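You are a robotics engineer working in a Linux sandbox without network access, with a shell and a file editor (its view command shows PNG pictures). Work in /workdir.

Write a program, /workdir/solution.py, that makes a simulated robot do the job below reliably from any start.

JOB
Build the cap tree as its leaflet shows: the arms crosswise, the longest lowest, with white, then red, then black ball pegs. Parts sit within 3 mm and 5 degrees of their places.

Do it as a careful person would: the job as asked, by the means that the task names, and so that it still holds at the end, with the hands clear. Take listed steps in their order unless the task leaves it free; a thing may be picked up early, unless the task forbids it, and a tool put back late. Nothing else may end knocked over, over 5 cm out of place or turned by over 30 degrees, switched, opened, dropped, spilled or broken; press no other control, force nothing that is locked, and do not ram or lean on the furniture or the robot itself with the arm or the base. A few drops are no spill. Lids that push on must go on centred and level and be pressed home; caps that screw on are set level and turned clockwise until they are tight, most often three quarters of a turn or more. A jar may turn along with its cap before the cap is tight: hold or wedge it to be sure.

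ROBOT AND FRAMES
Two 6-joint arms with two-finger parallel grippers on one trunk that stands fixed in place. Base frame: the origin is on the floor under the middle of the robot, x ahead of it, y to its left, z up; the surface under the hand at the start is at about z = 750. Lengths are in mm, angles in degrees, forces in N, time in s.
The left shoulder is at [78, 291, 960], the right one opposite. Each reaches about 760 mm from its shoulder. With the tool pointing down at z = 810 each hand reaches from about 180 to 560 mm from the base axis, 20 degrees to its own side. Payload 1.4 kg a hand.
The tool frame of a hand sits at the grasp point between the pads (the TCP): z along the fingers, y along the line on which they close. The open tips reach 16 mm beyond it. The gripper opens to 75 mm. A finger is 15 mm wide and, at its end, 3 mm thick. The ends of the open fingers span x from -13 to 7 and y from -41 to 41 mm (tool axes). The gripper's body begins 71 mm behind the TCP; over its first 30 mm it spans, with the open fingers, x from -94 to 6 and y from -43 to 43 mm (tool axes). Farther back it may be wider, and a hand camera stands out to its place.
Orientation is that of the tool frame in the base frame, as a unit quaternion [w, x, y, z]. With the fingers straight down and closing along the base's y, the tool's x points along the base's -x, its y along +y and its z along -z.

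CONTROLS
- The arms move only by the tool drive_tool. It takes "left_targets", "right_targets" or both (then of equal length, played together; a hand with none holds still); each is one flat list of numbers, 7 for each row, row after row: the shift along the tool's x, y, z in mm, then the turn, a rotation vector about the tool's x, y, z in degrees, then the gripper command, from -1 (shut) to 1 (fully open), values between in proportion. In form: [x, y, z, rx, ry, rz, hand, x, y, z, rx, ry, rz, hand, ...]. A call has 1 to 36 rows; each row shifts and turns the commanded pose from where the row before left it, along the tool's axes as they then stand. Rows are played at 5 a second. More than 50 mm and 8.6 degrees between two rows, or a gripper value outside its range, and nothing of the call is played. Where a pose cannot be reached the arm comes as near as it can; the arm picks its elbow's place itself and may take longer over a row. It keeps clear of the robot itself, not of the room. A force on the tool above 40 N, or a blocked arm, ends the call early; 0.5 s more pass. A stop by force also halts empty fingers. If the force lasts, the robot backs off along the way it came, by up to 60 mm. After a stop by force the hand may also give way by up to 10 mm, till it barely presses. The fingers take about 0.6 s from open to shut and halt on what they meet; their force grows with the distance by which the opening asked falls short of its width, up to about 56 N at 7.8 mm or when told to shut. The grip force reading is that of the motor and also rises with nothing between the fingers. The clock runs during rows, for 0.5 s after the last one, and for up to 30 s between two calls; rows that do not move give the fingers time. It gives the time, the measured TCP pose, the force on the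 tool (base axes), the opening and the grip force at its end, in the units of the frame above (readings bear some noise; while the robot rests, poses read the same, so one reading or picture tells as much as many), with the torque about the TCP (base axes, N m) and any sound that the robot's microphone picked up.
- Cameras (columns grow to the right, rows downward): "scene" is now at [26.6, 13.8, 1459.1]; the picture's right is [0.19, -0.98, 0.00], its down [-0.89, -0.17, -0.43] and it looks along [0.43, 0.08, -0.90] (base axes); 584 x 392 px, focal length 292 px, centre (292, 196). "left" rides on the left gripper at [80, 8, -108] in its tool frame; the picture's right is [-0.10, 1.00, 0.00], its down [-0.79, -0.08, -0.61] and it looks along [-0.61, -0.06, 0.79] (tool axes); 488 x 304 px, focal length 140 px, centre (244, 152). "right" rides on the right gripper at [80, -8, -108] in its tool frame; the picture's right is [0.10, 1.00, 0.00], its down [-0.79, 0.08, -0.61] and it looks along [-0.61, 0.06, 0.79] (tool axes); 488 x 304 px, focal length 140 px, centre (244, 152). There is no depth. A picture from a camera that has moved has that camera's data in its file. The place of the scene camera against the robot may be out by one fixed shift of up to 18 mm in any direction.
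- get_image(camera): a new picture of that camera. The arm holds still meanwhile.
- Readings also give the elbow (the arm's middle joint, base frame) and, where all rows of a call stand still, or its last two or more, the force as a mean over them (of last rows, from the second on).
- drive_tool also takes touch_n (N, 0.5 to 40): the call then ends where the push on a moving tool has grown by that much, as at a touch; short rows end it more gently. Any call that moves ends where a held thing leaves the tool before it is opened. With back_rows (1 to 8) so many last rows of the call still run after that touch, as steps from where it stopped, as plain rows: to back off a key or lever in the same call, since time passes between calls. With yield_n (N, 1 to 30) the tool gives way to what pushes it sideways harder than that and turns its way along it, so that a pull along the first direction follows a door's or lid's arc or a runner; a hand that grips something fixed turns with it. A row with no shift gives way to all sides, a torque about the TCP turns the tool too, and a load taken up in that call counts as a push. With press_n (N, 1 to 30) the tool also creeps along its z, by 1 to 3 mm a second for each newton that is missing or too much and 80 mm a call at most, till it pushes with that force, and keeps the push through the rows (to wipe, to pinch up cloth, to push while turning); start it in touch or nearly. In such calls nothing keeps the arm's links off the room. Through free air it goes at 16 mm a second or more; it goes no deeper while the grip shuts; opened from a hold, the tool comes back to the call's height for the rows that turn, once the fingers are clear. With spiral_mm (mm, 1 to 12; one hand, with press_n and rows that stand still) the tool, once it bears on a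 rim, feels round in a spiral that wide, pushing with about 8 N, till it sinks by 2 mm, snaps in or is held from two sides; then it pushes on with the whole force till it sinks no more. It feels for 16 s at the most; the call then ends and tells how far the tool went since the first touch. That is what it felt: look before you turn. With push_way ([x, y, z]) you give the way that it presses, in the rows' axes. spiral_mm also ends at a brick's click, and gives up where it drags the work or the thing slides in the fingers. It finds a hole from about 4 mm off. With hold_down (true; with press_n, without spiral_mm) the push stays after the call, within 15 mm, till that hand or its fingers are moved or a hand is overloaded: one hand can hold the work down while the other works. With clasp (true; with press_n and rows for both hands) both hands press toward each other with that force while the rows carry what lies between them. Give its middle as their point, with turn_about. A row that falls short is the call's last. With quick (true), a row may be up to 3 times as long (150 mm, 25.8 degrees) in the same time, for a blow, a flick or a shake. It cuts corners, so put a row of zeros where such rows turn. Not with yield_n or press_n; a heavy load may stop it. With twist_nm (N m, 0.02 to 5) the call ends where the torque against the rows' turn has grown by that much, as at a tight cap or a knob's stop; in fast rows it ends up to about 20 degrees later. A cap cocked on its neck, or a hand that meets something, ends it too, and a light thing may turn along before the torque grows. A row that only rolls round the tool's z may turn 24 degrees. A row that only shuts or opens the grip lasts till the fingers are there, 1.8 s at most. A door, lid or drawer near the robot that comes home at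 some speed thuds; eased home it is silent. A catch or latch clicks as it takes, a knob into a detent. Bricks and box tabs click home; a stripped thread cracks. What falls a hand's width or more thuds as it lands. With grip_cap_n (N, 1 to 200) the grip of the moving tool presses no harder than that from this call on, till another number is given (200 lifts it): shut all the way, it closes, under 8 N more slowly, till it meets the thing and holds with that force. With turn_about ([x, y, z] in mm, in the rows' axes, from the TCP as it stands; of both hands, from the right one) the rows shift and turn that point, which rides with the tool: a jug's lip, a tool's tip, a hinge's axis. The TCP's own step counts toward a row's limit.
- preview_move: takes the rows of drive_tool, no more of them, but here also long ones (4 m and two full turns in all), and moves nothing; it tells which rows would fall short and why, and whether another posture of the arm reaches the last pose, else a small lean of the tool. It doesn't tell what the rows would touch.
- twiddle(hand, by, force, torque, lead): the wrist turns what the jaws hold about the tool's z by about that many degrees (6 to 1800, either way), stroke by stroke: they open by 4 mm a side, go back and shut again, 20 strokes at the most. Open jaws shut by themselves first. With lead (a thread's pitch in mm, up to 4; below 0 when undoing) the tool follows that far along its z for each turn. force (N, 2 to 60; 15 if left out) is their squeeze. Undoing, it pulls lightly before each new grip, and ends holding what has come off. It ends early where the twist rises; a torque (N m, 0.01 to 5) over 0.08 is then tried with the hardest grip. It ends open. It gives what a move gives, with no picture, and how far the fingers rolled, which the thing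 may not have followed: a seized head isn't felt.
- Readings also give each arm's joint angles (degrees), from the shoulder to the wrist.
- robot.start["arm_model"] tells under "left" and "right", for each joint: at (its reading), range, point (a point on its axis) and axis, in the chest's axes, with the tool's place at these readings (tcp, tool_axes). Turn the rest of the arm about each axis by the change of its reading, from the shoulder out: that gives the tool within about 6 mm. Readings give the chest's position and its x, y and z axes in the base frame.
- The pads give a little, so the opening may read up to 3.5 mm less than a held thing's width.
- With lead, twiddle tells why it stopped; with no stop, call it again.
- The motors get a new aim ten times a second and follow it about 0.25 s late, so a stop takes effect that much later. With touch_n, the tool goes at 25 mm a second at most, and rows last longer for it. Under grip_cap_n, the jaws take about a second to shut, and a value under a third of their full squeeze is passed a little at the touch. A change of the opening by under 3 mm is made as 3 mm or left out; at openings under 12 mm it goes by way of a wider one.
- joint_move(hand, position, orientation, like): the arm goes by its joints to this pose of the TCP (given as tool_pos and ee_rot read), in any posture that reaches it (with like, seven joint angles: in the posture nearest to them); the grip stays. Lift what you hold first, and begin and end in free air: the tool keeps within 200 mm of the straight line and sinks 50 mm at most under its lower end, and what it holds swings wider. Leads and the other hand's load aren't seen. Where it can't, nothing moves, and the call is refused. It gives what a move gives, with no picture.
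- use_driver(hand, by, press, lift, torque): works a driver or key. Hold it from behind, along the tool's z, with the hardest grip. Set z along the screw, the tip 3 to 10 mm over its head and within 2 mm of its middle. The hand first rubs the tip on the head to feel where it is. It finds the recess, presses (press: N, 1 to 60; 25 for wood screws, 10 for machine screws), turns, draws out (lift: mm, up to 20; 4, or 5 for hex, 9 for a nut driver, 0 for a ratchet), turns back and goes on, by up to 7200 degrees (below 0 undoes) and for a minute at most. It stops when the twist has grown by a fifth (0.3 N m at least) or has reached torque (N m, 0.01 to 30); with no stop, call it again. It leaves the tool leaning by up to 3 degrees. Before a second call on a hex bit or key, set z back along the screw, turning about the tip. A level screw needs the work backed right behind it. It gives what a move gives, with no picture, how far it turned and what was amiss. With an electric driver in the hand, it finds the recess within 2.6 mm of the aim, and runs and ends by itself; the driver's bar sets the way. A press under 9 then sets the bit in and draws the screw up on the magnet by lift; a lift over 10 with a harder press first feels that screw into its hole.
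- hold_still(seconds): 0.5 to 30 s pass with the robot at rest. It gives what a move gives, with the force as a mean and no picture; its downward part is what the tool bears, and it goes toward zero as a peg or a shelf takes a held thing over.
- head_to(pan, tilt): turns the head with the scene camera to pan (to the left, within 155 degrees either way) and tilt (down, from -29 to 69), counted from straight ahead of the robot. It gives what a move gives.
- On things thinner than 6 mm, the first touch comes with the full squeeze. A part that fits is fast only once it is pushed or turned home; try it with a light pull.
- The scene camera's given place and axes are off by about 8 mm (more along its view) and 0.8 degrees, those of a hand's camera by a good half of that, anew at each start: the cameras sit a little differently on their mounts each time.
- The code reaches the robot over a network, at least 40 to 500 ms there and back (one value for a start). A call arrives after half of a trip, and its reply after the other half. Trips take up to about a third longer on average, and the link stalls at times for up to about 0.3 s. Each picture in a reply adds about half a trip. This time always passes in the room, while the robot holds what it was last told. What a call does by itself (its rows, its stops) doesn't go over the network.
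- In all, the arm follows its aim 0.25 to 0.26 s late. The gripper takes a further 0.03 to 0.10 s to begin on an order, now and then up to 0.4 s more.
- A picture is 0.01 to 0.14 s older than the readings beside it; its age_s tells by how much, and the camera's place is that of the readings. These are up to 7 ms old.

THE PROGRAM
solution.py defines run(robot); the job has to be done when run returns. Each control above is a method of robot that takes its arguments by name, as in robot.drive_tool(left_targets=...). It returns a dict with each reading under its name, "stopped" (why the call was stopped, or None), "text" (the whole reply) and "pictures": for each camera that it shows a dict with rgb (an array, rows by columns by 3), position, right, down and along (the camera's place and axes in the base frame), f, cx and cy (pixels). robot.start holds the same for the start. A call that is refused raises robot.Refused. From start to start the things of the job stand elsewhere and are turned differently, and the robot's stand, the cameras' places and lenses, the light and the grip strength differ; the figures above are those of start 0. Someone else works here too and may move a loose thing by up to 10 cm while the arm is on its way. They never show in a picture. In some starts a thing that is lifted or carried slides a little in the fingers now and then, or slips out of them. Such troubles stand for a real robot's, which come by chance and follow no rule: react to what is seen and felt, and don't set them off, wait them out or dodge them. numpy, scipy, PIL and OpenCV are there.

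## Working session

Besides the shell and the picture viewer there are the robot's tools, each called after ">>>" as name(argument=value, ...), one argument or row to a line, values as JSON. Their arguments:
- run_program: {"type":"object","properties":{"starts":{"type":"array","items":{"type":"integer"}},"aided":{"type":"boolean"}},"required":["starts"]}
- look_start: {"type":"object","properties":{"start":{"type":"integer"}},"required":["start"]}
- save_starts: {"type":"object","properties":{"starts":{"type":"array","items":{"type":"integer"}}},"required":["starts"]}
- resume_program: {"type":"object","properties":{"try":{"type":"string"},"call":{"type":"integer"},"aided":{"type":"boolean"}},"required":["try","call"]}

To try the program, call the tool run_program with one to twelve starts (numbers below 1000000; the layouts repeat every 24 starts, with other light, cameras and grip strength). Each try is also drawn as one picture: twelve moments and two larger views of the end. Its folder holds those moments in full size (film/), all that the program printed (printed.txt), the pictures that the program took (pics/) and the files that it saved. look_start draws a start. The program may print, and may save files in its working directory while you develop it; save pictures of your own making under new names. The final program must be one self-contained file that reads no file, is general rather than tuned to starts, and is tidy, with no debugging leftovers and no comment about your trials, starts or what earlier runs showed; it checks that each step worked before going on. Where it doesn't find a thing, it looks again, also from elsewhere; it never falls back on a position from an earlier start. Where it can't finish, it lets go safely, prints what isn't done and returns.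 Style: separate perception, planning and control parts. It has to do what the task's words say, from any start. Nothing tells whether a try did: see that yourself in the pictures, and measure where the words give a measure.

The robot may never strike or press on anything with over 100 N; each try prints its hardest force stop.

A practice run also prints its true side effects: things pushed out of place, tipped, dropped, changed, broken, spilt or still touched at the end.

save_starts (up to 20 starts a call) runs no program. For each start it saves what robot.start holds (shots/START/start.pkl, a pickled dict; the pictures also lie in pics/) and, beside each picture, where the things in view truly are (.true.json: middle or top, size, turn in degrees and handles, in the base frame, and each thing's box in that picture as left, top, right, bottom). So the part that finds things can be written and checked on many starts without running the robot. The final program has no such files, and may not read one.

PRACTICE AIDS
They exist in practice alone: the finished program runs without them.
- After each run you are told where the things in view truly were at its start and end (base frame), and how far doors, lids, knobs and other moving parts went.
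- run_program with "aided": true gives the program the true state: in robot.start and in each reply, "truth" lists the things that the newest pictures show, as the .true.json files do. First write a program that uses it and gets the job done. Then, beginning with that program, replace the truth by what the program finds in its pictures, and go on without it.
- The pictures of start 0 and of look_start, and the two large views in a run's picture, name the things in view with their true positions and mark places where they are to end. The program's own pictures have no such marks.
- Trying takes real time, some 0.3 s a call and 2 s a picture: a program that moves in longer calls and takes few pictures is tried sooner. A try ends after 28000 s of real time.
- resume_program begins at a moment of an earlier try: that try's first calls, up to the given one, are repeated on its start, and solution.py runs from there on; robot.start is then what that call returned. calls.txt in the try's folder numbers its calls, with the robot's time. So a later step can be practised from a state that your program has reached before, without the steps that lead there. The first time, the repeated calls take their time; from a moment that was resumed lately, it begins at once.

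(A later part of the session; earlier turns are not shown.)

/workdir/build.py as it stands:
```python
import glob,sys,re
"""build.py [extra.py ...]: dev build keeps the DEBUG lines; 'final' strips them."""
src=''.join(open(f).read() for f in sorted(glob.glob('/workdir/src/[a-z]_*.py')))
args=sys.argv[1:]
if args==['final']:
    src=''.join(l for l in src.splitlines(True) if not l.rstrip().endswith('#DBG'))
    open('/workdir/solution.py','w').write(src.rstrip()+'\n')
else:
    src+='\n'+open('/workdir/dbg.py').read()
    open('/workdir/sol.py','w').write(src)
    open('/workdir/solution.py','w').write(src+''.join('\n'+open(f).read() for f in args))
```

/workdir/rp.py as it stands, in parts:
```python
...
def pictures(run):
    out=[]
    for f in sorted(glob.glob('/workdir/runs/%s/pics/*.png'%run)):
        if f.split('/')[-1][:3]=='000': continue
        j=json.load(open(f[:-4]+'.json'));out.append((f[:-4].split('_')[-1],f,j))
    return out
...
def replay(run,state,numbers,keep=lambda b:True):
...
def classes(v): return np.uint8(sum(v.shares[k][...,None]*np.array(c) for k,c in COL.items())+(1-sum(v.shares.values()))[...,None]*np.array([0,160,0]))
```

```bash
cd /workdir && cat src/k_rig.py src/l_scout.py src/m_handling.py
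```

```text
class Rig:
    """The robot together with what is believed: it takes pictures and moves the hands through free room."""

    def __init__(self, robot):
        self.robot, self.belief, self.space = robot, Belief(robot.start), Space()
        self.tracker, self.misses = Tracker(self.belief), Counter()
        self.arms = {hand: Arm(robot, self.belief, hand) for hand in SIDE}

    def picture(self, camera):
        reply = self.robot.get_image(camera=camera)
        self.truth = truth_of(reply)  #DBG
        return self.tracker.frame(camera, reply["pictures"][camera])

    def look(self, camera):
        """A new view, learned from. `misses` counts how often in a row a body in plain sight was not there."""
        view = self.tracker.absorb(self.picture(camera))
        for body, fit in view.fits.items():
            self.misses[body] = 0 if fit.found else self.misses[body] + (fit.pixels > 120 and fit.colour < 0.15 and fit.quality < 0.5)
        debug_view(self, view)  #DBG
        return view

    def lost(self):
        return [body for body in self.belief.bodies if self.misses[body] >= 2 and body.kind != "board"]

    def held(self, hand):
        return next(iter(self.belief.riders(hand)), None)

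    def planner(self, body, grips=None):
        return Planner(self.belief, self.space, self.belief.bodies, body, grips)

    def room(self, hand):
        belief, load = self.belief, self.held(hand)
        return Room(belief, self.space, [body for body in belief.bodies if body is not load], hand, belief.opening[hand],
                    load and (load.shape, load.local), belief.joints[other(hand)])

    def travel(self, hand, goal):
        """Go to these joint angles; the other hand makes way first."""
        self.park(other(hand))
        self._go(hand, goal)

    def park(self, hand):
        if np.abs(self.belief.joints[hand] - PARKED[hand]).max() > 4:
            self._go(hand, PARKED[hand])

    def _go(self, hand, goal):
        start = self.belief.joints[hand]
        path = self.room(hand).route(start, goal) if self.belief.bodies else np.linspace(start, goal, 20)
        if path is None:
            raise Trouble(f"no free way for the {hand} arm")
        self.arms[hand].follow(path, 26.0 if self.held(hand) else 38.0)

    def view_of(self, point, distance, slope, avoid=(), hands=None):
        """A view of the point from a hand's camera, not from near the `avoid` views; None if there is none."""
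        for hand in hands or sorted(SIDE, key=lambda hand: norm(point - SHOULDER[hand])):
            self.park(other(hand))
            room, start = self.room(hand), self.belief.joints[hand]
            for goal in room.vantage(point, distance, slope, start, [view.eye for view in avoid])[:4]:
                path = room.route(start, goal)
                if path is not None:
                    self.arms[hand].follow(path, 38.0)
                    return self.look(hand)
        return None


# =============================================================================
# Control: looking for the parts
# =============================================================================

HEAD_POSES = [(0, 60), (0, 50), (15, 66), (-15, 66)]
# Points of the board's frame that each hand looks at on its tour.
TOURS = {"left": [(0, 90, 0), (30, 250, 0)], "right": [(-30, -130, 0), (50, -300, 0)]}
# Distance and slope of the camera's sight.
TOUR_VIEW, CLOSE_VIEW = (350.0, 78.0), (215.0, 52.0)


class Scout:
    """Finds the things, and finds them again when they have been moved."""

    def __init__(self, rig):
        self.rig, self.belief, self.tracker = rig, rig.belief, rig.tracker
        self.views, self.surveys, self.rng = [], 0, np.random.default_rng(0)

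    def missing(self):
        return list((Counter(PART_NAMES) - Counter(body.name for body in self.belief.bodies)).elements())

    def survey(self, places):
        """Look over the table with all cameras: drop what is gone, find what is missing, map the rest."""
        rig, scatter = self.rig, 45.0 * min(self.surveys, 2)
        self.surveys += 1
        self.views = [self.overview()]
        self._drop_gone()
        for body in self._find([name for name in self.missing() if name == "foot" or name in ARM_LENGTH]):
            if body.merit > 0.6:
                self._take_in(body)
        self._map_clutter()
        for hand, points in TOURS.items():
            for point in apply(self.tracker.board.T, points) + at_level(self.rng.uniform(-1, 1, (2, 2)) * scatter, 0):
                self.views += filter(None, [rig.view_of(point, *TOUR_VIEW, hands=[hand])])
        self._drop_gone()
        for place in places:
            if place.name in self.missing() and place.part not in self.belief.bodies and place.base in self.belief.bodies:
                self._find_seated(place)
        self._complete()

    def overview(self):
        """A view from the head, with the hands out of the way."""
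        rig = self.rig
        for hand in SIDE:
            rig.park(hand)
        if self.belief.bodies:
            return rig.look("scene")
        for pan, tilt in HEAD_POSES:
            rig.robot.head_to(pan=pan, tilt=tilt)
            view = rig.picture("scene")
            T = find_board(view)
            if T is not None:
                self.belief.add(Body("board", T), spread(6, 1), ("camera", "scene"))
                self.tracker.rest_on_ground(self.tracker.board)
                return self.tracker.absorb(view)
        raise Trouble("the board was not found")

    def _find(self, names, ruled_out=()):
        return find_parts(self.tracker.renew(self.views), self.belief.bodies + list(ruled_out), names)

    def _take_in(self, body):
        self.belief.add(body, rest_spread(body), self.tracker.board)
        self.tracker.rest_on_ground(body)
        debug_body(self.rig, "take in %.2f" % body.merit, body)  #DBG

    def _drop_gone(self):
        """Forget the bodies that most views show not to be there any more."""
        for body in self.belief.bodies[1:]:
            fits = [view.fits[body] for view in self.views if body in view.fits and view.fits[body].pixels > 60]
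            if body in self.belief.bodies and fits and np.mean([fit.colour * fit.found for fit in fits]) < 0.12:
                note("gone", body.name, body.centre)  #DBG
                if body.kind == "foot" and self.belief.riders(body):
                    self._find_tree(body)
                else:
                    for member in self.belief.family(body)[::-1]:
                        self.belief.forget(member)
        self.rig.misses.clear()

    def _find_tree(self, foot):
        """Find the foot again, with all that it bears."""
        family = self.belief.family(foot)
        views, others = self.tracker.renew(self.views), [body for body in self.belief.bodies if body not in family]
        fits = []
        for guess, yaw in product(rank_parts(views, others, [foot.name])[:2], range(-90, 90, 6)):
            motion = twist(np.r_[guess.centre - foot.centre, 0, 0, yaw], foot.centre)
            fit = fit_things(views, [(body.shape, motion @ body.T) for body in family], guess.centre,
                             spread((4, 4, 1), (0.3, 0.3, 4)), [body.solid for body in others])
            fits.append((fit.score, fit.quality, fit.motion @ motion @ foot.T))
        _, quality, T = max(fits, key=lambda fit: fit[0], default=(0, 0, None))
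        if quality < 0.45:
            raise Misplaced("the tree was not found")
        self.belief.displace(foot, T, spread((3, 3, 0.5), (0.2, 0.2, 2)))
        for view in views:
            view.fits = {body: fit for body, fit in view.fits.items() if body not in family}

    def _find_seated(self, place):
        """Take in a missing part if it turns out to be at this place of the tree."""
        views, others = self.tracker.renew(self.views), [body.solid for body in self.belief.bodies]
        body = Body(place.name, place.seat)
        fit = fit_things(views, [body.solid], body.centre, spread((2, 2, 5), 3), others)
        body = Body(place.name, fit.motion @ body.T)
        shares, pixels = np.transpose([colour_match(view, body, others) for view in views])
        if fit.quality > 0.5 and shares @ pixels > 0.4 * pixels.sum():
            self.belief.add(body, spread(2, 3), place.base)
            self.tracker.adopt(place)

    def _map_clutter(self):
        clutter = Clutter()
        clutter.carve(self.tracker.renew(self.views), self.belief.bodies)
        self.rig.space.set_clutter(clutter)
        self.clutter = clutter  #DBG

    def _complete(self):
        """Take in the parts that are plain to see, and inspect the doubtful candidates."""
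        ruled_out = []
        for _ in range(5):
            found = self._find(self.missing(), ruled_out)
            doubtful = [b for b in found if b.merit < 0.62 or angle(b.axis, Z) > 12 or b.colour == "black"]
            for body in found:
                if body not in doubtful:
                    self._take_in(body)
            self._map_clutter()
            ruled_out += [body for body in doubtful if not self.inspect(body.centre, body.colour)]
            if not found or not self.missing():
                break
        self._map_clutter()

    def inspect(self, point, colour):
        """Look closely at a spot from two sides, and take in the missing part of this colour that lies there."""
        close = []
        for _ in range(2):
            close += filter(None, [self.rig.view_of(point, *CLOSE_VIEW, avoid=close)])
        views = self.tracker.renew(close if len(close) > 1 else close + self.views)
        self.views += close
        names = [name for name in self.missing() if Body(name, np.eye(4)).colour == colour]
        best = rank_parts(views, self.belief.bodies, names, point)[:1]
        if best and best[0].merit > 0.52:
            self._take_in(best[0])
            return True
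        return False


# =============================================================================
# Control: picking up, seating and letting go
# =============================================================================

PROBE_DEPTH, PUSH_LAG = 6.0, 3.5
# Where a part is tried when it does not go in: along the camera's sight, across it, and turned.
PECKS = [(0, 0, 0), (0, 0, 0), (1.8, 0, 0), (-1.8, 0, 0), (0, 1.5, 2), (0, -1.5, -2), (3.3, 0, 0), (-3.3, 0, 0),
         (1.8, 1.8, -2), (-1.8, -1.8, 2), (1.8, -1.8, 0), (-1.8, 1.8, 0)]


class Handler:
    """One hand at work on one body. `target` is the tool pose that it is working toward."""

    def __init__(self, rig, hand, body, grips):
        self.rig, self.belief, self.tracker = rig, rig.belief, rig.tracker
        self.hand, self.arm, self.body, self.grips = hand, rig.arms[hand], body, grips
        self.target, self.engaged, self.failures = None, False, 0

    @property
    def holding(self):
        return self.body in self.belief.riders(self.hand)

    # ---- picking up

    def pick(self, grip):
        """Take the body at this grip and lift it."""
        arm, body, planned = self.arm, self.body, self.body.T

        def tool(share):
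            T = body.T @ grip
            return shifted(T, share * self.grips.standoff * (0.6 if aloft(body.T) else 1) * retreat(T[:3, :3]))

        self.target = tool(0)
        arm.set_opening(self.grips.opening)
        self.rig.travel(self.hand, self.belief.joints_for(self.hand, tool(1)))
        for share, within in ((0.4, 1.5), (0, 0.5)):
            self._confirm(planned)
            self.engaged = True
            arm.settle(tool(share), within)
        self._close()
        arm.slide(shifted(arm.tool, lift_from(planned) * Z))
        self.engaged = False
        self._check_hold()
        view = self.rig.look(self.hand)
        self.tracker.recapture(view, body, self._slip(), 10)
        if not self.tracker.measure(view, body).found and not self.tracker.recapture(view, body, 9 * self._slip(), 80):
            raise Trouble(f"the {body.name} is not seen in the hand")
        debug_body(self.rig, "held", body)  #DBG

    def _confirm(self, planned):
        """Check with a picture that the body lies as it did when the grip was chosen."""
        body, view = self.body, self.rig.look(self.hand)
        slack = spread((35, 6, 1), (3, 1, 4), body.T[:3, :3]) if body.kind == "arm" else spread((7, 7, 1), (6, 6, 12))
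        fit = self.tracker.match(view, body) if self.tracker.recapture(view, body, slack, 12) else view.fits[body]
        debug_body(self.rig, "confirm q%.2f c%.2f" % (fit.quality, fit.colour), body)  #DBG
        if fit.pixels < 60 and not fit.found:
            raise Trouble(f"the {body.name} is hidden from the {self.hand} camera")
        if not fit.found or fit.quality < 0.5:
            self.belief.forget(body)
            raise Misplaced(f"the {body.name} is not where it was")
        if self.rig.lost():
            raise Misplaced("something has been moved")
        off = gap_between(planned, body.T, body.centre)
        if norm(off[:3]) > 8 or norm(off[3:]) > 12:
            raise Shifted(f"the {body.name} lies otherwise than thought")

    def _close(self):
        arm, body, belief = self.arm, self.body, self.belief
        arm.set_opening(0)
        if not WIDTH[body.kind] - 5 < arm.opening < self.grips.opening - JAW_ROOM + 4:
            belief.forget(body)
            raise Misplaced(f"the fingers missed the {body.name}")
        belief.attach(body, self.hand)
        belief.loosen(body, spread((0.4, 2, 0.4), (2, 1, 2), arm.tool[:3, :3]))
        if self.grips.opening > WIDTH[body.kind] + JAW_ROOM:
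            belief.loosen(body, spread(2, 7))

    def _slip(self):
        """How the body can slide and turn between the pads."""
        rocking = 6 if self.body.kind in ("peg", "top") else 2
        return spread((4, 0.5, 4), (rocking, 8, rocking), self.arm.tool[:3, :3])

    def _check_hold(self):
        if self.arm.opening < WIDTH[self.body.kind] - 6:
            self.belief.forget(self.body)
            raise Misplaced(f"the {self.body.name} slipped out of the fingers")

    def _watch(self, place):
        """Bring the belief about the held body and the one that takes it up to date."""
        self._check_hold()
        tracker, body, view = self.tracker, self.body, self.rig.look(self.hand)
        if not tracker.recapture(view, body, self._slip(), 4):
            fit = tracker.match(view, body)
            note("   in hand q%.2f c%.2f" % (fit.quality, fit.colour), fit.twist, fit.strayed)  #DBG
            if fit.strayed:
                tracker.measure(view, body, fit)
            if not fit.found and not tracker.recapture(view, body, 9 * self._slip(), 80) and place.depth:
                raise Trouble(f"the {body.name} is not seen in the hand")
        debug_seat(self.rig, place, body)  #DBG
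        return view

    # ---- setting down

    def put(self, place, turn):
        """Set the held body at the place, turned there by `turn`, and let go of it."""
        def tool(height, aside=np.zeros(6)):
            seat = place.seat
            return twist(aside, seat[:3, 3]) @ shifted(seat @ turn, height * Z) @ inv(self.body.local)

        self.target = tool(0)
        above = np.array([tool(place.depth + height) for height in (45, 34, 24, HOVER)])
        postures = self.belief.joints_for(self.hand, above)
        room = self.rig.room(self.hand).clearance(postures) + np.minimum(joint_margin(postures), 6) * 3
        self.rig.travel(self.hand, postures[room.argmax()])
        self._find_base(place, self._watch(place))
        self.engaged = True
        self.arm.settle(tool(place.depth + 11), 2)
        self._watch(place)
        aside = self._enter(place, tool) if place.depth else np.zeros(6)
        self._lower(place, lambda height: tool(height, aside / 2))
        self._release(place)

    def _find_base(self, place, view):
        """Make sure that the tree stands where it is believed to."""
        foot = place.support
        if foot.kind == "foot":
            self.tracker.recapture(view, foot, spread((8, 8, 0.3), (0.1, 0.1, 6)), 6)
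            fits = [self.tracker.match(view, body) for body in self.belief.family(foot)]
            if sum(fit.size * fit.found for fit in fits) < 0.5 * sum(fit.size for fit in fits):
                raise Misplaced("the tree is not where it was")

    def _height(self, place):
        return place.offset(self.body, place.seat)[2]

    def _enter(self, place, tool):
        """Start the body into its seat. Returns the twist aside at which it went in."""
        arm, belief = self.arm, self.belief
        sight = unit((place.T[:3, 3] - belief.frame(("camera", self.hand))[:3, 3]) * [1, 1, 0])
        for along, across, yaw in PECKS:
            aside = np.r_[along * sight + across * np.cross(Z, sight), 0, 0, yaw]
            arm.settle(tool(place.depth + 4, aside), 0.8)
            self._watch(place)
            arm.settle(tool(place.depth + 3, aside), 0.35, 4)
            debug_seat(self.rig, place, self.body, arm.reply, "ready")  #DBG
            arm.push(tool(place.depth - PROBE_DEPTH, aside), 2.5)
            debug_seat(self.rig, place, self.body, arm.reply, "probe")  #DBG
            self._allow_for_touch(place)
            if self._height(place) < place.depth - PROBE_DEPTH / 2:
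                self._watch(place)
                if self._height(place) < place.depth - PROBE_DEPTH / 2:
                    return aside
            note("MISS", self.body.name, along, across, yaw)  #DBG
            arm.push(shifted(arm.tool, (PROBE_DEPTH + 3) * Z), 4)
            self._allow_for_touch(place)
            self._let_rest(place)
        raise Trouble(f"the {self.body.name} does not go into its seat")

    def _allow_for_touch(self, place):
        """A touch may tip a loose arm and shift the foot a little."""
        if place.base.kind == "arm":
            self.belief.loosen(place.base, spread(0.2, (0.5, 2.5, 0.4), place.base.T[:3, :3]))
        if place.support.kind == "foot":
            self.belief.loosen(place.support, spread((0.3, 0.3, 0.02), (0.03, 0.03, 0.15)))

    def _let_rest(self, place):
        """Once the touch is over, a tipped arm lies flat again."""
        if place.base.kind == "arm":
            self.tracker.rest_in_seat(place.bearer)

    def _lower(self, place, tool):
        """Go down till the body rests."""
        for _ in range(12):
            target = max(self._height(place) - 7, -0.5)
            stopped = self.arm.push(tool(target), 2.5)
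            note("   lower", target, self._height(place))  #DBG
            if stopped or target < 0 or self._height(place) > target + PUSH_LAG:
                break
        self._check_hold()
        self.arm.ease_off()

    def _release(self, place):
        body, belief = self.body, self.belief
        debug_seat(self.rig, place, body, self.arm.reply, "down")  #DBG
        belief.attach(body, None)
        belief.loosen(body, spread(1.2, 1.5) if place.depth else spread(2.5, 5))
        self._allow_for_touch(place)
        self.get_clear()
        self._let_rest(place)
        view = self.rig.look(self.hand)
        self.tracker.recapture(view, body, spread(5, 7), 6)
        debug_seat(self.rig, place, body, None, "after")  #DBG
        if not self.tracker.match(view, body).found:
            belief.forget(body)
            raise Misplaced(f"the {body.name} did not stay where it was put")
        if place.support.kind == "board":
            self.tracker.rest_on_ground(body)
        elif not self.tracker.adopt(place):
            raise Trouble(f"the {body.name} does not sit right")

    def get_clear(self):
        """Draw the hand away from its work: straight up with a load, else opened and as far as there is room."""
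        if not self.engaged:
            return
        if not self.holding:
            self.arm.set_opening(self.grips.opening)
        T = self.arm.tool
        way = Z * 35 if self.holding else self.grips.standoff * retreat(T[:3, :3])
        ends = np.array([shifted(T, share * way) for share in (1, 0.8, 0.6, 0.4)])
        postures = self.belief.joints_for(self.hand, ends)
        self.engaged = False
        self.arm.slide(ends[np.minimum(self.rig.room(self.hand).clearance(postures), 6).argmax()])
```

```bash
cd /workdir && cat src/n_job.py rp.py dbg.py sm.py; ls runs | tail -20
```

```text
# =============================================================================
# The job
# =============================================================================

MOST_STEPS, MOST_TROUBLES = 70, 20


class Job:
    """Fills the tree's places one after another, and recovers from what goes wrong."""

    def __init__(self, robot):
        self.rig = Rig(robot)
        self.belief, self.scout = self.rig.belief, Scout(self.rig)
        self.places, self.fetched, self.handler, self.goal = [], Counter(), None, None
        self.unsure, self.checks, self.done = True, 0, False

    def build(self):
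        troubles = 0
        for _ in range(MOST_STEPS):
            troubles += not self._attempt(self._step)
            if self.done or troubles > MOST_TROUBLES:
                break

    def leave(self):
        """End with the hands empty and clear, and say how things stand."""
        for patient in (True, False, False):
            self._attempt(self._empty_hand, patient)
        for hand in SIDE:
            self._attempt(self.rig.park, hand)
        left = [place.name for place in self.places if not place.part] if self.places else PART_NAMES[1:]
        print("The cap tree is built." if self.done else "Not done: " + (", ".join(left) or "the last check") + ".")
        debug_end(self)  #DBG

    def _attempt(self, action, *arguments):
        """Run an action, and take note of its trouble. Returns whether it went well."""
        try:
            action(*arguments)
            return True
        except (Trouble, self.rig.robot.Refused) as trouble:
            print(f"Trouble: {trouble}.")
            note("TROUBLE", trouble)  #DBG
            debug_state(self, "t%d" % _N[0])  #DBG
            self.unsure = self.unsure or isinstance(trouble, Misplaced)
            if self.handler and not isinstance(trouble, Shifted):
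                self.rig.space.shunned.append((self.handler.hand, self.handler.target))
                self.handler.failures += 1
            return False

    def _step(self):
        """Do the next thing that is needed."""
        if self.handler:
            return self._empty_hand(self.handler.failures < 2)
        if self.unsure or self.rig.lost() or self.scout.missing():
            self.scout.survey(self.places)
            self.unsure = False
            debug_state(self)  #DBG
        for place in self.places:
            if place.part not in self.belief.bodies:
                self.rig.tracker.adopt(place)
        if self.scout.missing():
            raise Misplaced("not found: " + ", ".join(self.scout.missing()))
        if self.places and all(place.part for place in self.places):
            return self._check_tree()
        return self._carry_out(*self._next_move())

    def _next_move(self):
        """The next move, and the place of the tree that it serves."""
        belief, space = self.belief, self.rig.space
        if any(place.part for place in self.places):
            plan = Rehearsal(belief, space, self.places)
        else:
            trees = (tree_places(belief.of_kind("foot")[0], heading) for heading in (0, 90))
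            plan = min((Rehearsal(belief, space, places) for places in trees), key=lambda plan: plan.cost)
            self.places = plan.places
        note("PLAN", " ".join("%s %.1f%s" % (p.name[0] + p.name.split()[-1][0], plan.costs[p], "E" * (plan.parts[p] in plan.early)) for p in plan.places))  #DBG
        for place in plan.places[1:]:
            body = plan.parts[place]
            if body in plan.early and self.fetched[body] < 2:
                move = self.rig.planner(body).fetch(place, HOPELESS, plan.planner(body, place))
                if move.body:
                    return move, place
        place = plan.places[0]
        planner = self.rig.planner(plan.parts[place])
        move = planner.direct(place) if self.fetched[planner.body] >= 3 else Move(HOPELESS)
        move = move if move.body else planner.bring(place)
        if not move.body:
            raise Misplaced(f"no way to bring the {place.name} to its place")
        return move, place

    def _carry_out(self, move, goal):
        debug_move(move, goal)  #DBG
        self.handler, self.goal = Handler(self.rig, move.hand, move.body, move.grips), goal
        self.handler.pick(move.grip)
        self.fetched[move.body] += move.place is not goal
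        move = self._load_planner().direct(move.place)
        if not move.body:
            raise Shifted(f"the {goal.name} sits badly in the hand")
        self.handler.put(move.place, move.turn)
        self.handler = None

    def _load_planner(self):
        return self.rig.planner(self.handler.body, present_grip(self.handler.body, self.handler.grips))

    def _empty_hand(self, patient):
        """After trouble, get the hand clear and set down what it holds: if `patient`, where it serves later."""
        handler = self.handler
        if not handler:
            return
        handler.get_clear()
        if handler.holding:
            planner, move = self._load_planner(), Move(HOPELESS)
            if patient:
                move = planner.detour(self.goal, HOPELESS, self.rig.planner(handler.body))
            move = move if move.body else planner.set_down()
            if not move.body:
                raise Trouble(f"no place to set the {handler.body.name} down")
            debug_move(move, None)  #DBG
            handler.put(move.place, move.turn)
        self.handler = None

    def _check_tree(self):
        """With the hands clear, see that every part still sits in its place."""
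        self.scout.overview()
        gone = [place.name for place in self.places if self.rig.misses[place.part]]
        self.checks += 1
        if gone and self.checks < 3:
            raise Misplaced("not seen on the tree: " + ", ".join(gone))
        self.done = True


def run(robot):
    job = Job(robot)
    job.build()
    job.leave()
"""replay helpers: pictures of a run with the belief of a saved state"""
from sol import *
import json,glob,pickle
from PIL import Image
def pictures(run):
    out=[]
    for f in sorted(glob.glob('/workdir/runs/%s/pics/*.png'%run)):
        if f.split('/')[-1][:3]=='000': continue
        j=json.load(open(f[:-4]+'.json'));out.append((f[:-4].split('_')[-1],f,j))
    return out
def picture(entry):
    c,f,j=entry
    return c,dict(j,rgb=np.array(Image.open(f))[...,:3])
def replay(run,state,numbers,keep=lambda b:True):
    B,C,S,places=load_state('/workdir/runs/%s/state%s.pkl'%(run,state));tr=Tracker(B);tr.finger_fits=dict.fromkeys(SIDE,9);P=pictures(run);views=[]
    for b in B.bodies[::-1]:
        if not keep(b): B.forget(b)
    for n in numbers:
        c,p=picture(P[n])
        for h in SIDE:
            B.opening[h]=75
            if h!=c: B.moved(h,forward(h,PARKED[h])[0])
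        views.append(tr.absorb(tr.frame(c,p)))
    return B,tr,tr.renew(views)
COL={'board':(120,200,230),'table':(200,150,170),'timber':(0,140,255),'walnut':(30,50,110),'white':(255,255,255),'red':(0,0,255),'black':(0,0,0)}
def classes(v): return np.uint8(sum(v.shares[k][...,None]*np.array(c) for k,c in COL.items())+(1-sum(v.shares.values()))[...,None]*np.array([0,160,0]))
import pickle as _pk
def draw(view,things,scale=2,crop=None,colour=(0,255,0)):
    im=cv2.resize(np.clip(view.rgb[...,::-1]*1.25,0,255).astype('uint8'),None,fx=scale,fy=scale,interpolation=cv2.INTER_CUBIC)
    if len(things):
        a,b=view.outline(things)
        for p,q in zip(view.project(a*.75+b*.25)[0],view.project(a*.25+b*.75)[0]):
            if abs(p-q).max()<40: cv2.line(im,tuple((((p+.5)*scale-.5)*16).astype(int)),tuple((((q+.5)*scale-.5)*16).astype(int)),colour,1,cv2.LINE_AA,4)
    if crop is not None: im=im[int(crop[1]*scale):int(crop[3]*scale),int(crop[0]*scale):int(crop[2]*scale)]
    return im
KIND={'tree foot':'foot','trunk block':'block','ball peg':'white peg','tree top':'top','cap tree board':'board','long arm':'long arm','medium arm':'medium arm','short arm':'short arm'}
def true_bodies(things,tilted=False):
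    out=[]
    for t in things:
        if t['name'] in KIND and 'size' in t and (tilted or not t['tilt']):
            k=KIND[t['name']];c=np.array(t['centre']);c[2]=t['foot_top_z'][0]
            b=Body(k,pose(rot((t['yaw']+(90 if k=='board' else 0))*Z),c));b.truth=t;out.append(b)
    return out
np.set_printoptions(precision=1,suppress=True,linewidth=250)
_LOG=[]
def note(*a):
    s=' '.join(('%.2f'%x if isinstance(x,float) else str(x)) for x in a)
    with open('log.txt','a') as f: f.write(s+'\n')
class NoClutter:
    def distance(self,p): return np.full(len(p),1e3)
def truth_of(r):
    t=r.get('truth') or []
    return t if isinstance(t,list) else t['things']
def why(P,hand,q):
    room=P.rooms[hand];T,places,axes=room.belief.arm(hand,q);centres,radii=link_spheres(places,axes);g=place_points(T,room.points);out=[]
    for nm,X_,r in(('grip',g,room.radii),('link',centres[:,:7],radii[:7]+4)):
        d=room.gaps(X_,r)
        if d.min()<9:
            i=np.unravel_index(d.argmin(),d.shape);p=X_[i];b=min(P.others,key=lambda b:b.distance(p));e=b.distance(p)-r[i[1]]
            out.append('%s@%d %s gap %.0f (%s %.0f, z %.0f)'%(nm,i[0],np.int32(room.points[i[1]]) if nm=='grip' else i[1],d.min(),b.name,e,p[2]))
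    return 'm%.0f '%joint_margin(q).min()+'; '.join(out)
def explain(P,T,rise=LIFT,own=0):
    for hand in SIDE:
        c=P.access(hand,T,rise,slice(None))+own;j,k=np.unravel_index(c.argmin(),c.shape)
        if not np.isfinite(c.min()): print('   ',hand,'no reach');continue
        at=T@P.turns[k]@P.grips.poses[j];G=P.grips.poses[j];q=P.belief.joints_for(hand,np.array([at,shifted(at,P.grips.standoff*retreat(at[:3,:3])*(.6 if T[2,3]>840 else 1)),shifted(at,rise*Z)]))
        print('   ',hand,'%.1f tilt %d'%(c.min(),np.degrees(np.arctan2(G[0,2],-G[2,2]))),'z',np.round(at[:3,2]*100),why(P,hand,q))
import time as _time
_N=[0];_T0=_time.time();_TRUE={}
def _ab(b): return b.name[0]+b.kind[0]
def _mid(b): return apply(b.T,[0,0,b.shape.height/2])
def _yaw(T): return np.degrees(np.arctan2(T[1,0],T[0,0]))
def _true(b,L,within=30):
    T=[t for t in L if 'size' in t and KIND.get(t['name'],' x').split()[-1]==b.kind and (b.kind!='arm' or t['name']==b.name)]
    t=min(T,key=lambda t:norm(_mid(b)-t['centre']),default=None)
    return t if t and norm(_mid(b)-t['centre'])<within else None
def _err(b,L):
    t=_true(b,L,45)
    if not t: return None
    return np.r_[_mid(b)-t['centre'],((_yaw(b.T)-t['yaw']+45)%90-45)*(b.kind!='peg'),angle(b.axis,Z)-t['tilt']]
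def debug_view(rig,view):
    _N[0]+=1
    cv2.imwrite('o%03d_%s.jpg'%(_N[0],view.camera),draw(view,[b.solid for b in rig.belief.bodies],2),[1,85])
    note('look',_N[0],view.camera,'t%d'%(_time.time()-_T0),'reg %.2f'%view.registration.quality,' '.join('%s:%d/%d%s'%(_ab(b),100*f.quality,100*f.colour,'!'*int(f.strayed)+'?'*(not f.found)) for b,f in view.fits.items() if f.size>5))
    for t in rig.truth:
        if 'size' in t: _TRUE[t['name'],tuple(np.round(np.array(t['centre'])/10))]=t
def debug_body(rig,tag,b):
    e=_err(b,rig.truth or [])
    if e is None and tag[:4]=='take': e=_err(b,list(_TRUE.values()))
    e0=_err(rig.tracker.board,list(_TRUE.values()))
    note('  ',tag,b.name,b.centre,'tilt %d'%angle(b.axis,Z),'err',e if e is None or e0 is None else e-np.r_[e0[:2],0,0,0])
def debug_seat(rig,place,b,reply=None,tag='watch'):
    L=truth_of(reply) if reply else rig.truth;e,f=_err(b,L),_err(place.base,L);r=None
    if e is not None and f is not None:
        r=e-f;r[:3]-=np.radians(f[3])*np.cross(Z,_mid(b)-_mid(place.base))
    note('  ',tag,b.name,'off',place.offset(b,place.seat),'bt %.1f'%angle(place.base.axis,Z),'true',(_true(place.base,L,45) or {}).get('tilt'),'relerr',r)
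def debug_move(m,goal):
    G=m.grip;at=m.body.T@G;to=m.place.T@m.turn@G
    note('MOVE',m.body.name,m.body.centre,m.hand,'cost %.1f'%m.cost,'direct' if m.place is goal else 'stop %s t%d'%(m.place.T[:3,3],angle(m.place.T[:3,2],Z)),'griptilt %d'%angle(G[:3,2],-Z),'op %d'%m.grips.opening,'z',np.round(at[:3,2]*100),np.round(to[:3,2]*100))
def debug_state(job,tag=None):
    if not hasattr(job.scout,'clutter'): return
    B=job.belief;ix=lambda k:B.bodies.index(k) if isinstance(k,Body) else k
    _pk.dump(dict(P=B.P,slots={ix(k):v for k,v in B.slots.items()},error={k:v for k,v in B.error.items() if not isinstance(k,Body)},joints=B.joints,opening=B.opening,mount=B.mount,
        bodies=[(b.name,b.T,b.local,ix(b.parent)) for b in B.bodies],field=np.float16(job.scout.clutter.field),heaps=job.scout.clutter.heaps,places=[(p.local,ix(p.part) if p.part in B.bodies else None) for p in job.places]),open('state%s.pkl'%(tag or 's%d'%job.scout.surveys),'wb'))
def load_state(f):
    d=_pk.load(open(f,'rb'));B=Belief.__new__(Belief);B.bodies=[Body(n,T) for n,T,_,_ in d['bodies']];ob=lambda k:B.bodies[k] if isinstance(k,int) else k
    for b,(_,_,l,p) in zip(B.bodies,d['bodies']): b.local,b.parent=l,ob(p)
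    B.P,B.error,B.joints,B.opening,B.mount=d['P'],d['error'],d['joints'],d['opening'],d['mount'];B.slots={ob(k):v for k,v in d['slots'].items()}
    C=Clutter();C.field=np.float64(d['field']);C.heaps=d.get('heaps',[]);S=Space();S.set_clutter(C);places=[]
    if d['places']:
        places=tree_places(B.of_kind('foot')[0],_yaw(d['places'][0][0]))
        for p,(_,k) in zip(places,d['places']): p.part=ob(k)
    return B,C,S,places
def debug_end(job):
    job.rig.look('scene')
    for p in job.places:
        if p.part: note('END',p.name,p.offset(p.part,p.T),p.offset(p.part,p.seat))
    print('pics',_N[0],'t',int(_time.time()-_T0))
"""sm.py RUN: one short digest for each start of a run"""
import sys,glob,re
for d in sorted(glob.glob('/workdir/runs/%s_*'%sys.argv[1])):
    L=open(d+'/log.txt').read().splitlines();out=[];n=0
    for l in L:
        if l.startswith('look'): n=l.split()[1]
        if l.startswith('MOVE'):
            m=re.match(r'MOVE (.*?) \[.*?\] (\w)\w+ cost (\S+) (\w+)',l);w=m[1].split();out.append('%s%s:%s%s%s'%(w[0][0],w[-1][0],m[2],m[3],'' if m[4]=='direct' else 'S'))
        elif l.startswith('MISS'): out.append('x')
        elif l.startswith('TROUBLE'): out.append('\n   [%s @%s]'%(l[8:],n))
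        elif l.startswith('gone'): out.append('<%s @%s>'%(l,n))
        elif 'recapture' in l and l.endswith('True'): out.append('(re %s @%s)'%(' '.join(l.split()[1:3]),n))
    E=[[float(x) for x in re.findall(r'-?\d+\.\d*',l)] for l in L if l.startswith('END')]
    out=[o for i,o in enumerate(out) if not (o[:1]=="\n" and sum(p.split("@")[0]==o.split("@")[0] for p in out[:i])>1)]
    print(d.split('/')[-1],' '.join(out),'| n=%d'%len(E),*(['worst %.1fmm %.1fdeg'%(max(sum(x*x for x in e[:3])**.5 for e in E),max(max(map(abs,e[3:6])) for e in E))] if E else []))
012_start36
012_start38
012_start39
012_start41
012_start43
012_start44
012_start46
013_start44
014_start44
015_start24
015_start41
015_start44
016_start0
016_start1
016_start2
016_start3
016_start4
016_start5
016_start6
016_start7
```

```bash
cd /workdir && export OMP_NUM_THREADS=1 && python3 build.py && ls runs/016_start2 | head -30; ls runs/016_start2/pics | head; cat runs/016_start2/pics/$(ls runs/016_start2/pics | grep json | tail -1); python3 sm.py 016; head -40 runs/016_start2/log.txt | cut -c1-330
```

```text
calls.txt
film
film.png
log.txt
o001_left.jpg
o002_left.jpg
o003_right.jpg
o004_right.jpg
o005_right.jpg
o006_right.jpg
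o007_right.jpg
o008_right.jpg
o009_right.jpg
o010_right.jpg
o011_right.jpg
o012_right.jpg
o013_right.jpg
o014_right.jpg
o015_right.jpg
o016_right.jpg
o017_scene.jpg
o018_left.jpg
o019_left.jpg
o020_right.jpg
o021_right.jpg
o022_right.jpg
o023_right.jpg
o024_right.jpg
o025_right.jpg
o026_left.jpg
000_left.json
000_left.png
000_right.json
000_right.png
000_scene.json
000_scene.png
005_scene.json
005_scene.png
008_left.json
008_left.png
{"position": [34.9, 0.0, 1464.9], "right": [0.0006, -1.0, 0.0], "down": [-0.8662, -0.0005, -0.4996], "along": [0.4996, 0.0003, -0.8662], "f": 261.5, "cx": 292.0, "cy": 196.0, "age_s": 0.024}016_start0 bb:l3.6S la:l0.3 bb:r0.0 wp:l0.1 wp:l0.0 
   [the white peg is not seen in the hand @42] wp:l3.6S wp:r0.0 x x x ma:l0.4 
   [the medium arm is not where it was @63] ma:l2.2 bb:l0.1 rp:r2.6 rp:r3.0 
   [the right hand met something @93] rp:r3.7 
   [the right hand met something @94] rp:r4.9 x sa:l4.8 tt:r0.5 bp:r1.6 bp:r6.9S bp:r2.4 x | n=12 worst 4.6mm 1.5deg
016_start1 bb:l3.9S sa:l4.6S 
   [the short arm is not where it was @15] la:l0.6 
   [the long arm slipped out of the fingers @22] 
   [the left arm met something on its way @22] la:l2.6 bb:r5.7 wp:l0.4 x wp:r0.0 x x x ma:l3.4 (re medium arm @71) bb:l0.0 (re block here @80) rp:l0.0 rp:r1.0 sa:l3.1 tt:r3.2 bp:r1.4 bp:l9.2S bp:l4.9 | n=12 worst 3.9mm 2.2deg
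016_start2 
   [not found: block, black peg @16] 
   [not found: block, black peg @27] 
   [not found: block @38] bb:l3.5S la:l0.8 x bb:l0.0 
   [something has been moved @67] bb:r1.2 wp:r0.1 wp:l2.5 ma:l1.8 x bb:r10.6S 
   [the block is not where it was @111] 
   [not found: block @116] | n=5 worst 2.1mm 2.2deg
016_start3 sa:l4.6S la:l0.3 x bb:r1.2 x wp:l0.3 wp:r0.0 ma:l0.9 bb:l2.2 rp:l0.7 x x x rp:r0.0 x x sa:l1.3 tt:r0.7 bp:r0.2 bp:r3.3 x | n=12 worst 4.0mm 2.2deg
016_start4 la:l0.2 bb:r0.0 wp:l0.0 wp:r0.0 x ma:l0.6 bb:r0.1 rp:r7.0S rp:l0.0 x rp:r0.3 sa:l5.4 tt:r2.6 bp:r3.2 
   [the right hand met something @104] bp:r5.3S bp:r0.4 (re black peg @111) 
   [the black peg lies otherwise than thought @111] bp:r1.5 bp:l1.3 x | n=12 worst 1.9mm 1.2deg
016_start5 sa:l4.4S la:l0.3 (re foot here @22) bb:r0.0 wp:r1.0 wp:r0.3 
   [no way to bring the medium arm to its place @50] ma:l15.9S 
   [no free way for the left arm @55] ma:l18.9S 
   [no free way for the left arm @55] ma:l21.9S ma:l24.9S ma:l27.9S ma:l30.9S ma:l33.9S ma:l36.9S 
   [no way to bring the medium arm to its place @55] ma:l38.6S | n=4 worst 3.2mm 1.3deg
016_start6 bb:r7.5S 
   [the block lies otherwise than thought @11] bb:l6.9S la:l0.6 bb:r0.1 wp:l1.1 x x x x x x x x (re white peg @54) x x x x 
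   [the white peg does not go into its seat @60] 
   [no place to set the white peg down @60] 
   [no place to set the white peg down @60] | n=2 worst 0.3mm 0.6deg
016_start7 la:l0.5 
   [the long arm is not where it was @9] la:l10.2S la:l3.4 bb:r0.2 wp:l1.3 x x x x x x x wp:r0.0 x x ma:l1.7 bb:r6.6 rp:r0.9 rp:r0.4 sa:l9.4S sa:r4.9 tt:r1.2 
   [the right arm met something on its way @117] tt:r4.4S 
   [the top slipped out of the fingers @117] tt:r12.2S tt:r3.2 bp:r0.7 bp:l2.2 | n=12 worst 4.9mm 1.9deg
play left 13 {} lag [-0.1 -1.2 -2.1 -0.  -0.2 -0.2] F [1.2 0.1 0.5] gap 74.90 False
play right 7 {} lag [-0.5 -0.1  0.   0.  -0.2  0.1] F [ 1.2 -0.1  1.3] gap 74.90 False
   cands medium arm(484,364,764 t3) 0.56 0.94 36; long arm(483,298,765 t5) 0.64 0.86 38; short arm(482,232,766 t6) 0.61 0.84 24; foot(471,82,821 t0) 0.56 0.42 -1;
   cands foot(471,82,821 t0) 0.56 0.42 -1;
   take in 0.75 medium arm [484.8 364.1 765.1] tilt 0 err [12.8 23.1  0.1  1.   0. ]
   take in 0.75 long arm [483.8 298.4 765.1] tilt 0 err [12.8 22.4  0.1  0.8  0. ]
   take in 0.72 short arm [482.4 232.7 765.1] tilt 0 err [12.4 21.7  0.1  0.2  0. ]
play left 27 {} lag [ 0.6 -1.8  1.  -0.2 -0.1  0.1] F [-2.6 -1.3 -0.2] gap 74.90 False
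look 1 left t23 reg 0.62 bb:87/53 la:61/96 ma:73/76 sa:56/94
play left 6 {} lag [-0.  -1.5  1.3  0.  -0.3 -0.1] F [-1.4 -2.  -0.8] gap 74.90 False
look 2 left t26 reg 0.70 bb:90/66 la:57/93 ma:75/95 sa:52/89
play left 30 {} lag [ 0.6 -0.4  0.6  0.1 -0.  -0.1] F [-0.8 -1.6 -1. ] gap 74.90 False
play right 23 {} lag [ 1.1 -0.6  0.8  0.  -0.1 -0.4] F [-3.3 -1.  -0.5] gap 74.90 False
look 3 right t36 reg 0.71 bb:70/63
play right 7 {} lag [-0.9 -0.5 -1.1 -0.3  0.1 -0. ] F [ 1.9 -1.8 -0.8] gap 74.90 False
look 4 right t38 reg 0.62 bb:62/80
   cands red peg(488,-80,801 t0) 0.76 0.74 16; black peg(531,-173,799 t0) 0.63 0.85 17; red peg(343,-156,800 t0) 0.72 0.76 13; block(632,115,801 t0) 0.66 0.78 23; white peg(590,-117,800 t0) 0.73 0.63 13; foot(487,85,818 t0) 0.69 0.55 41; white peg(724,14,770 t74) 0.53 0.41 -2;
   cands top(604,-211,797 t0) 0.42 0.60 7; white peg(721,-35,775 t65) 0.47 0.48 0; white peg(722,14,772 t74) 0.48 0.41 -1; block(591,-398,770 t78) 0.35 0.52 6; white peg(365,326,782 t72) 0.44 0.41 0; black peg(381,-245,773 t60) 0.40 0.44 0; white peg(301,-236,770 t64) 0.34 0.45 2; white peg(360,279,809 t0) 0.44 0.27 -7; white pe
   take in 0.75 red peg [488.6 -81.  801.9] tilt 0 err [2.4 0.1 0.3 0.  0.4]
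   take in 0.74 red peg [ 343.2 -156.8  801.9] tilt 0 err [ 2.  -2.7  0.3 -0.   0. ]
   take in 0.72 block [632.5 115.1 799.9] tilt 0 err [-1.7  1.2 -0.1 -1.   0. ]
   take in 0.68 white peg [ 590.5 -117.2  799.9] tilt 0 err [ 3.3  1.9  0.3 -0.   0.3]
   take in 0.62 foot [487.6  85.5 818.9] tilt 0 err [-1.6  1.6 -0.1  3.   0. ]
play right 14 {} lag [-0.7 -0.2 -1.3 -0.1  0.1  0.1] F [-1.9 -0.5  1. ] gap 74.90 False
look 5 right t84 reg 0.79 bb:84/80 wp:70/78
play right 34 {} lag [-0.2 -0.9 -1.8 -0.1  0.   0.3] F [0.  0.9 0.9] gap 74.90 False
look 6 right t92 reg 0.62 bb:53/70 la:71/8 ff:81/53 ma:49/0? sa:89/4 bb:68/79 rp:90/75 rp:83/66 wp:64/74
   cands black peg(533,-170,799 t0) 0.61 0.89 27;
   take in 0.75 black peg [ 533.  -170.9  799.9] tilt 0 err [6.5 1.  0.3 0.  0.4]
play right 4 {} lag [ 0.4 -1.9  0.5  0.  -0.1  0.2] F [-2.9 -0.3  0.8] gap 74.90 False
look 7 right t96 reg 0.59 bb:49/67 ff:74/58 rp:84/72 wp:70/74 bp:87/56
play right 33 {} lag [-0.2 -1.1 -0.9 -0.2  0.2 -0.1] F [-0.9  0.2  1.5] gap 74.90 False
look 8 right t102 reg 0.79 bb:77/77 wp:69/85 bp:97/84
   cands top(605,-209,798 t1) 0.51 0.69 31;
   take in 0.60 top [ 605.8 -209.1  797.9] tilt 0 err [ 6.9  2.  -0.1  1.4  0. ]
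play right 14 {} lag [-0.7  0.3 -0.3  0.1 -0.1  0.3] F [3.  1.2 0.2] gap 74.90 False
look 9 right t107 reg 0.72 bb:84/87 bb:77/93 wp:82/99
play right 4 {} lag [-1.3 -0.6 -1.4 -0.1  0.4 -0.2] F [-1.5 -1.6  0.6] gap 74.90 False
look 10 right t109 reg 0.83 bb:88/62 bb:82/93 wp:86/96
   cands white peg(717,17,769 t68) 0.49 0.51 2; white peg(704,-40,782 t41) 0.55 0.34 -9;
```

```bash
cd /workdir && export OMP_NUM_THREADS=1 && cat > u1.py <<'E'
from rp import *
P=pictures('016_start2');print([(i,p[0]) for i,p in enumerate(P)][:30])
B,tr,V=replay('016_start2','s1',[0,3,4,6,8])
rows=[]
for v in V:
    a=np.clip(v.rgb[...,::-1]*1.25,0,255).astype('uint8');b=classes(v)
    rows.append(cv2.resize(np.hstack([a,b]),(1168,int(1168*a.shape[0]/2/a.shape[1]))))
cv2.imwrite('v/u1.png',np.vstack(rows[:4]))
print(tr.board_tone)
E
python3 u1.py
```

```text
[(0, 'scene'), (1, 'left'), (2, 'left'), (3, 'right'), (4, 'right'), (5, 'right'), (6, 'right'), (7, 'right'), (8, 'right'), (9, 'right'), (10, 'right'), (11, 'right'), (12, 'right'), (13, 'right'), (14, 'right'), (15, 'right'), (16, 'right'), (17, 'scene'), (18, 'left'), (19, 'left'), (20, 'right'), (21, 'right'), (22, 'right'), (23, 'right'), (24, 'right'), (25, 'right'), (26, 'left'), (27, 'left'), (28, 'scene'), (29, 'left')]
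{'scene': array([ 4.4,  0.2, -0.3], dtype=float32), 'right': array([ 4.2,  0.3, -0.4], dtype=float32)}
```

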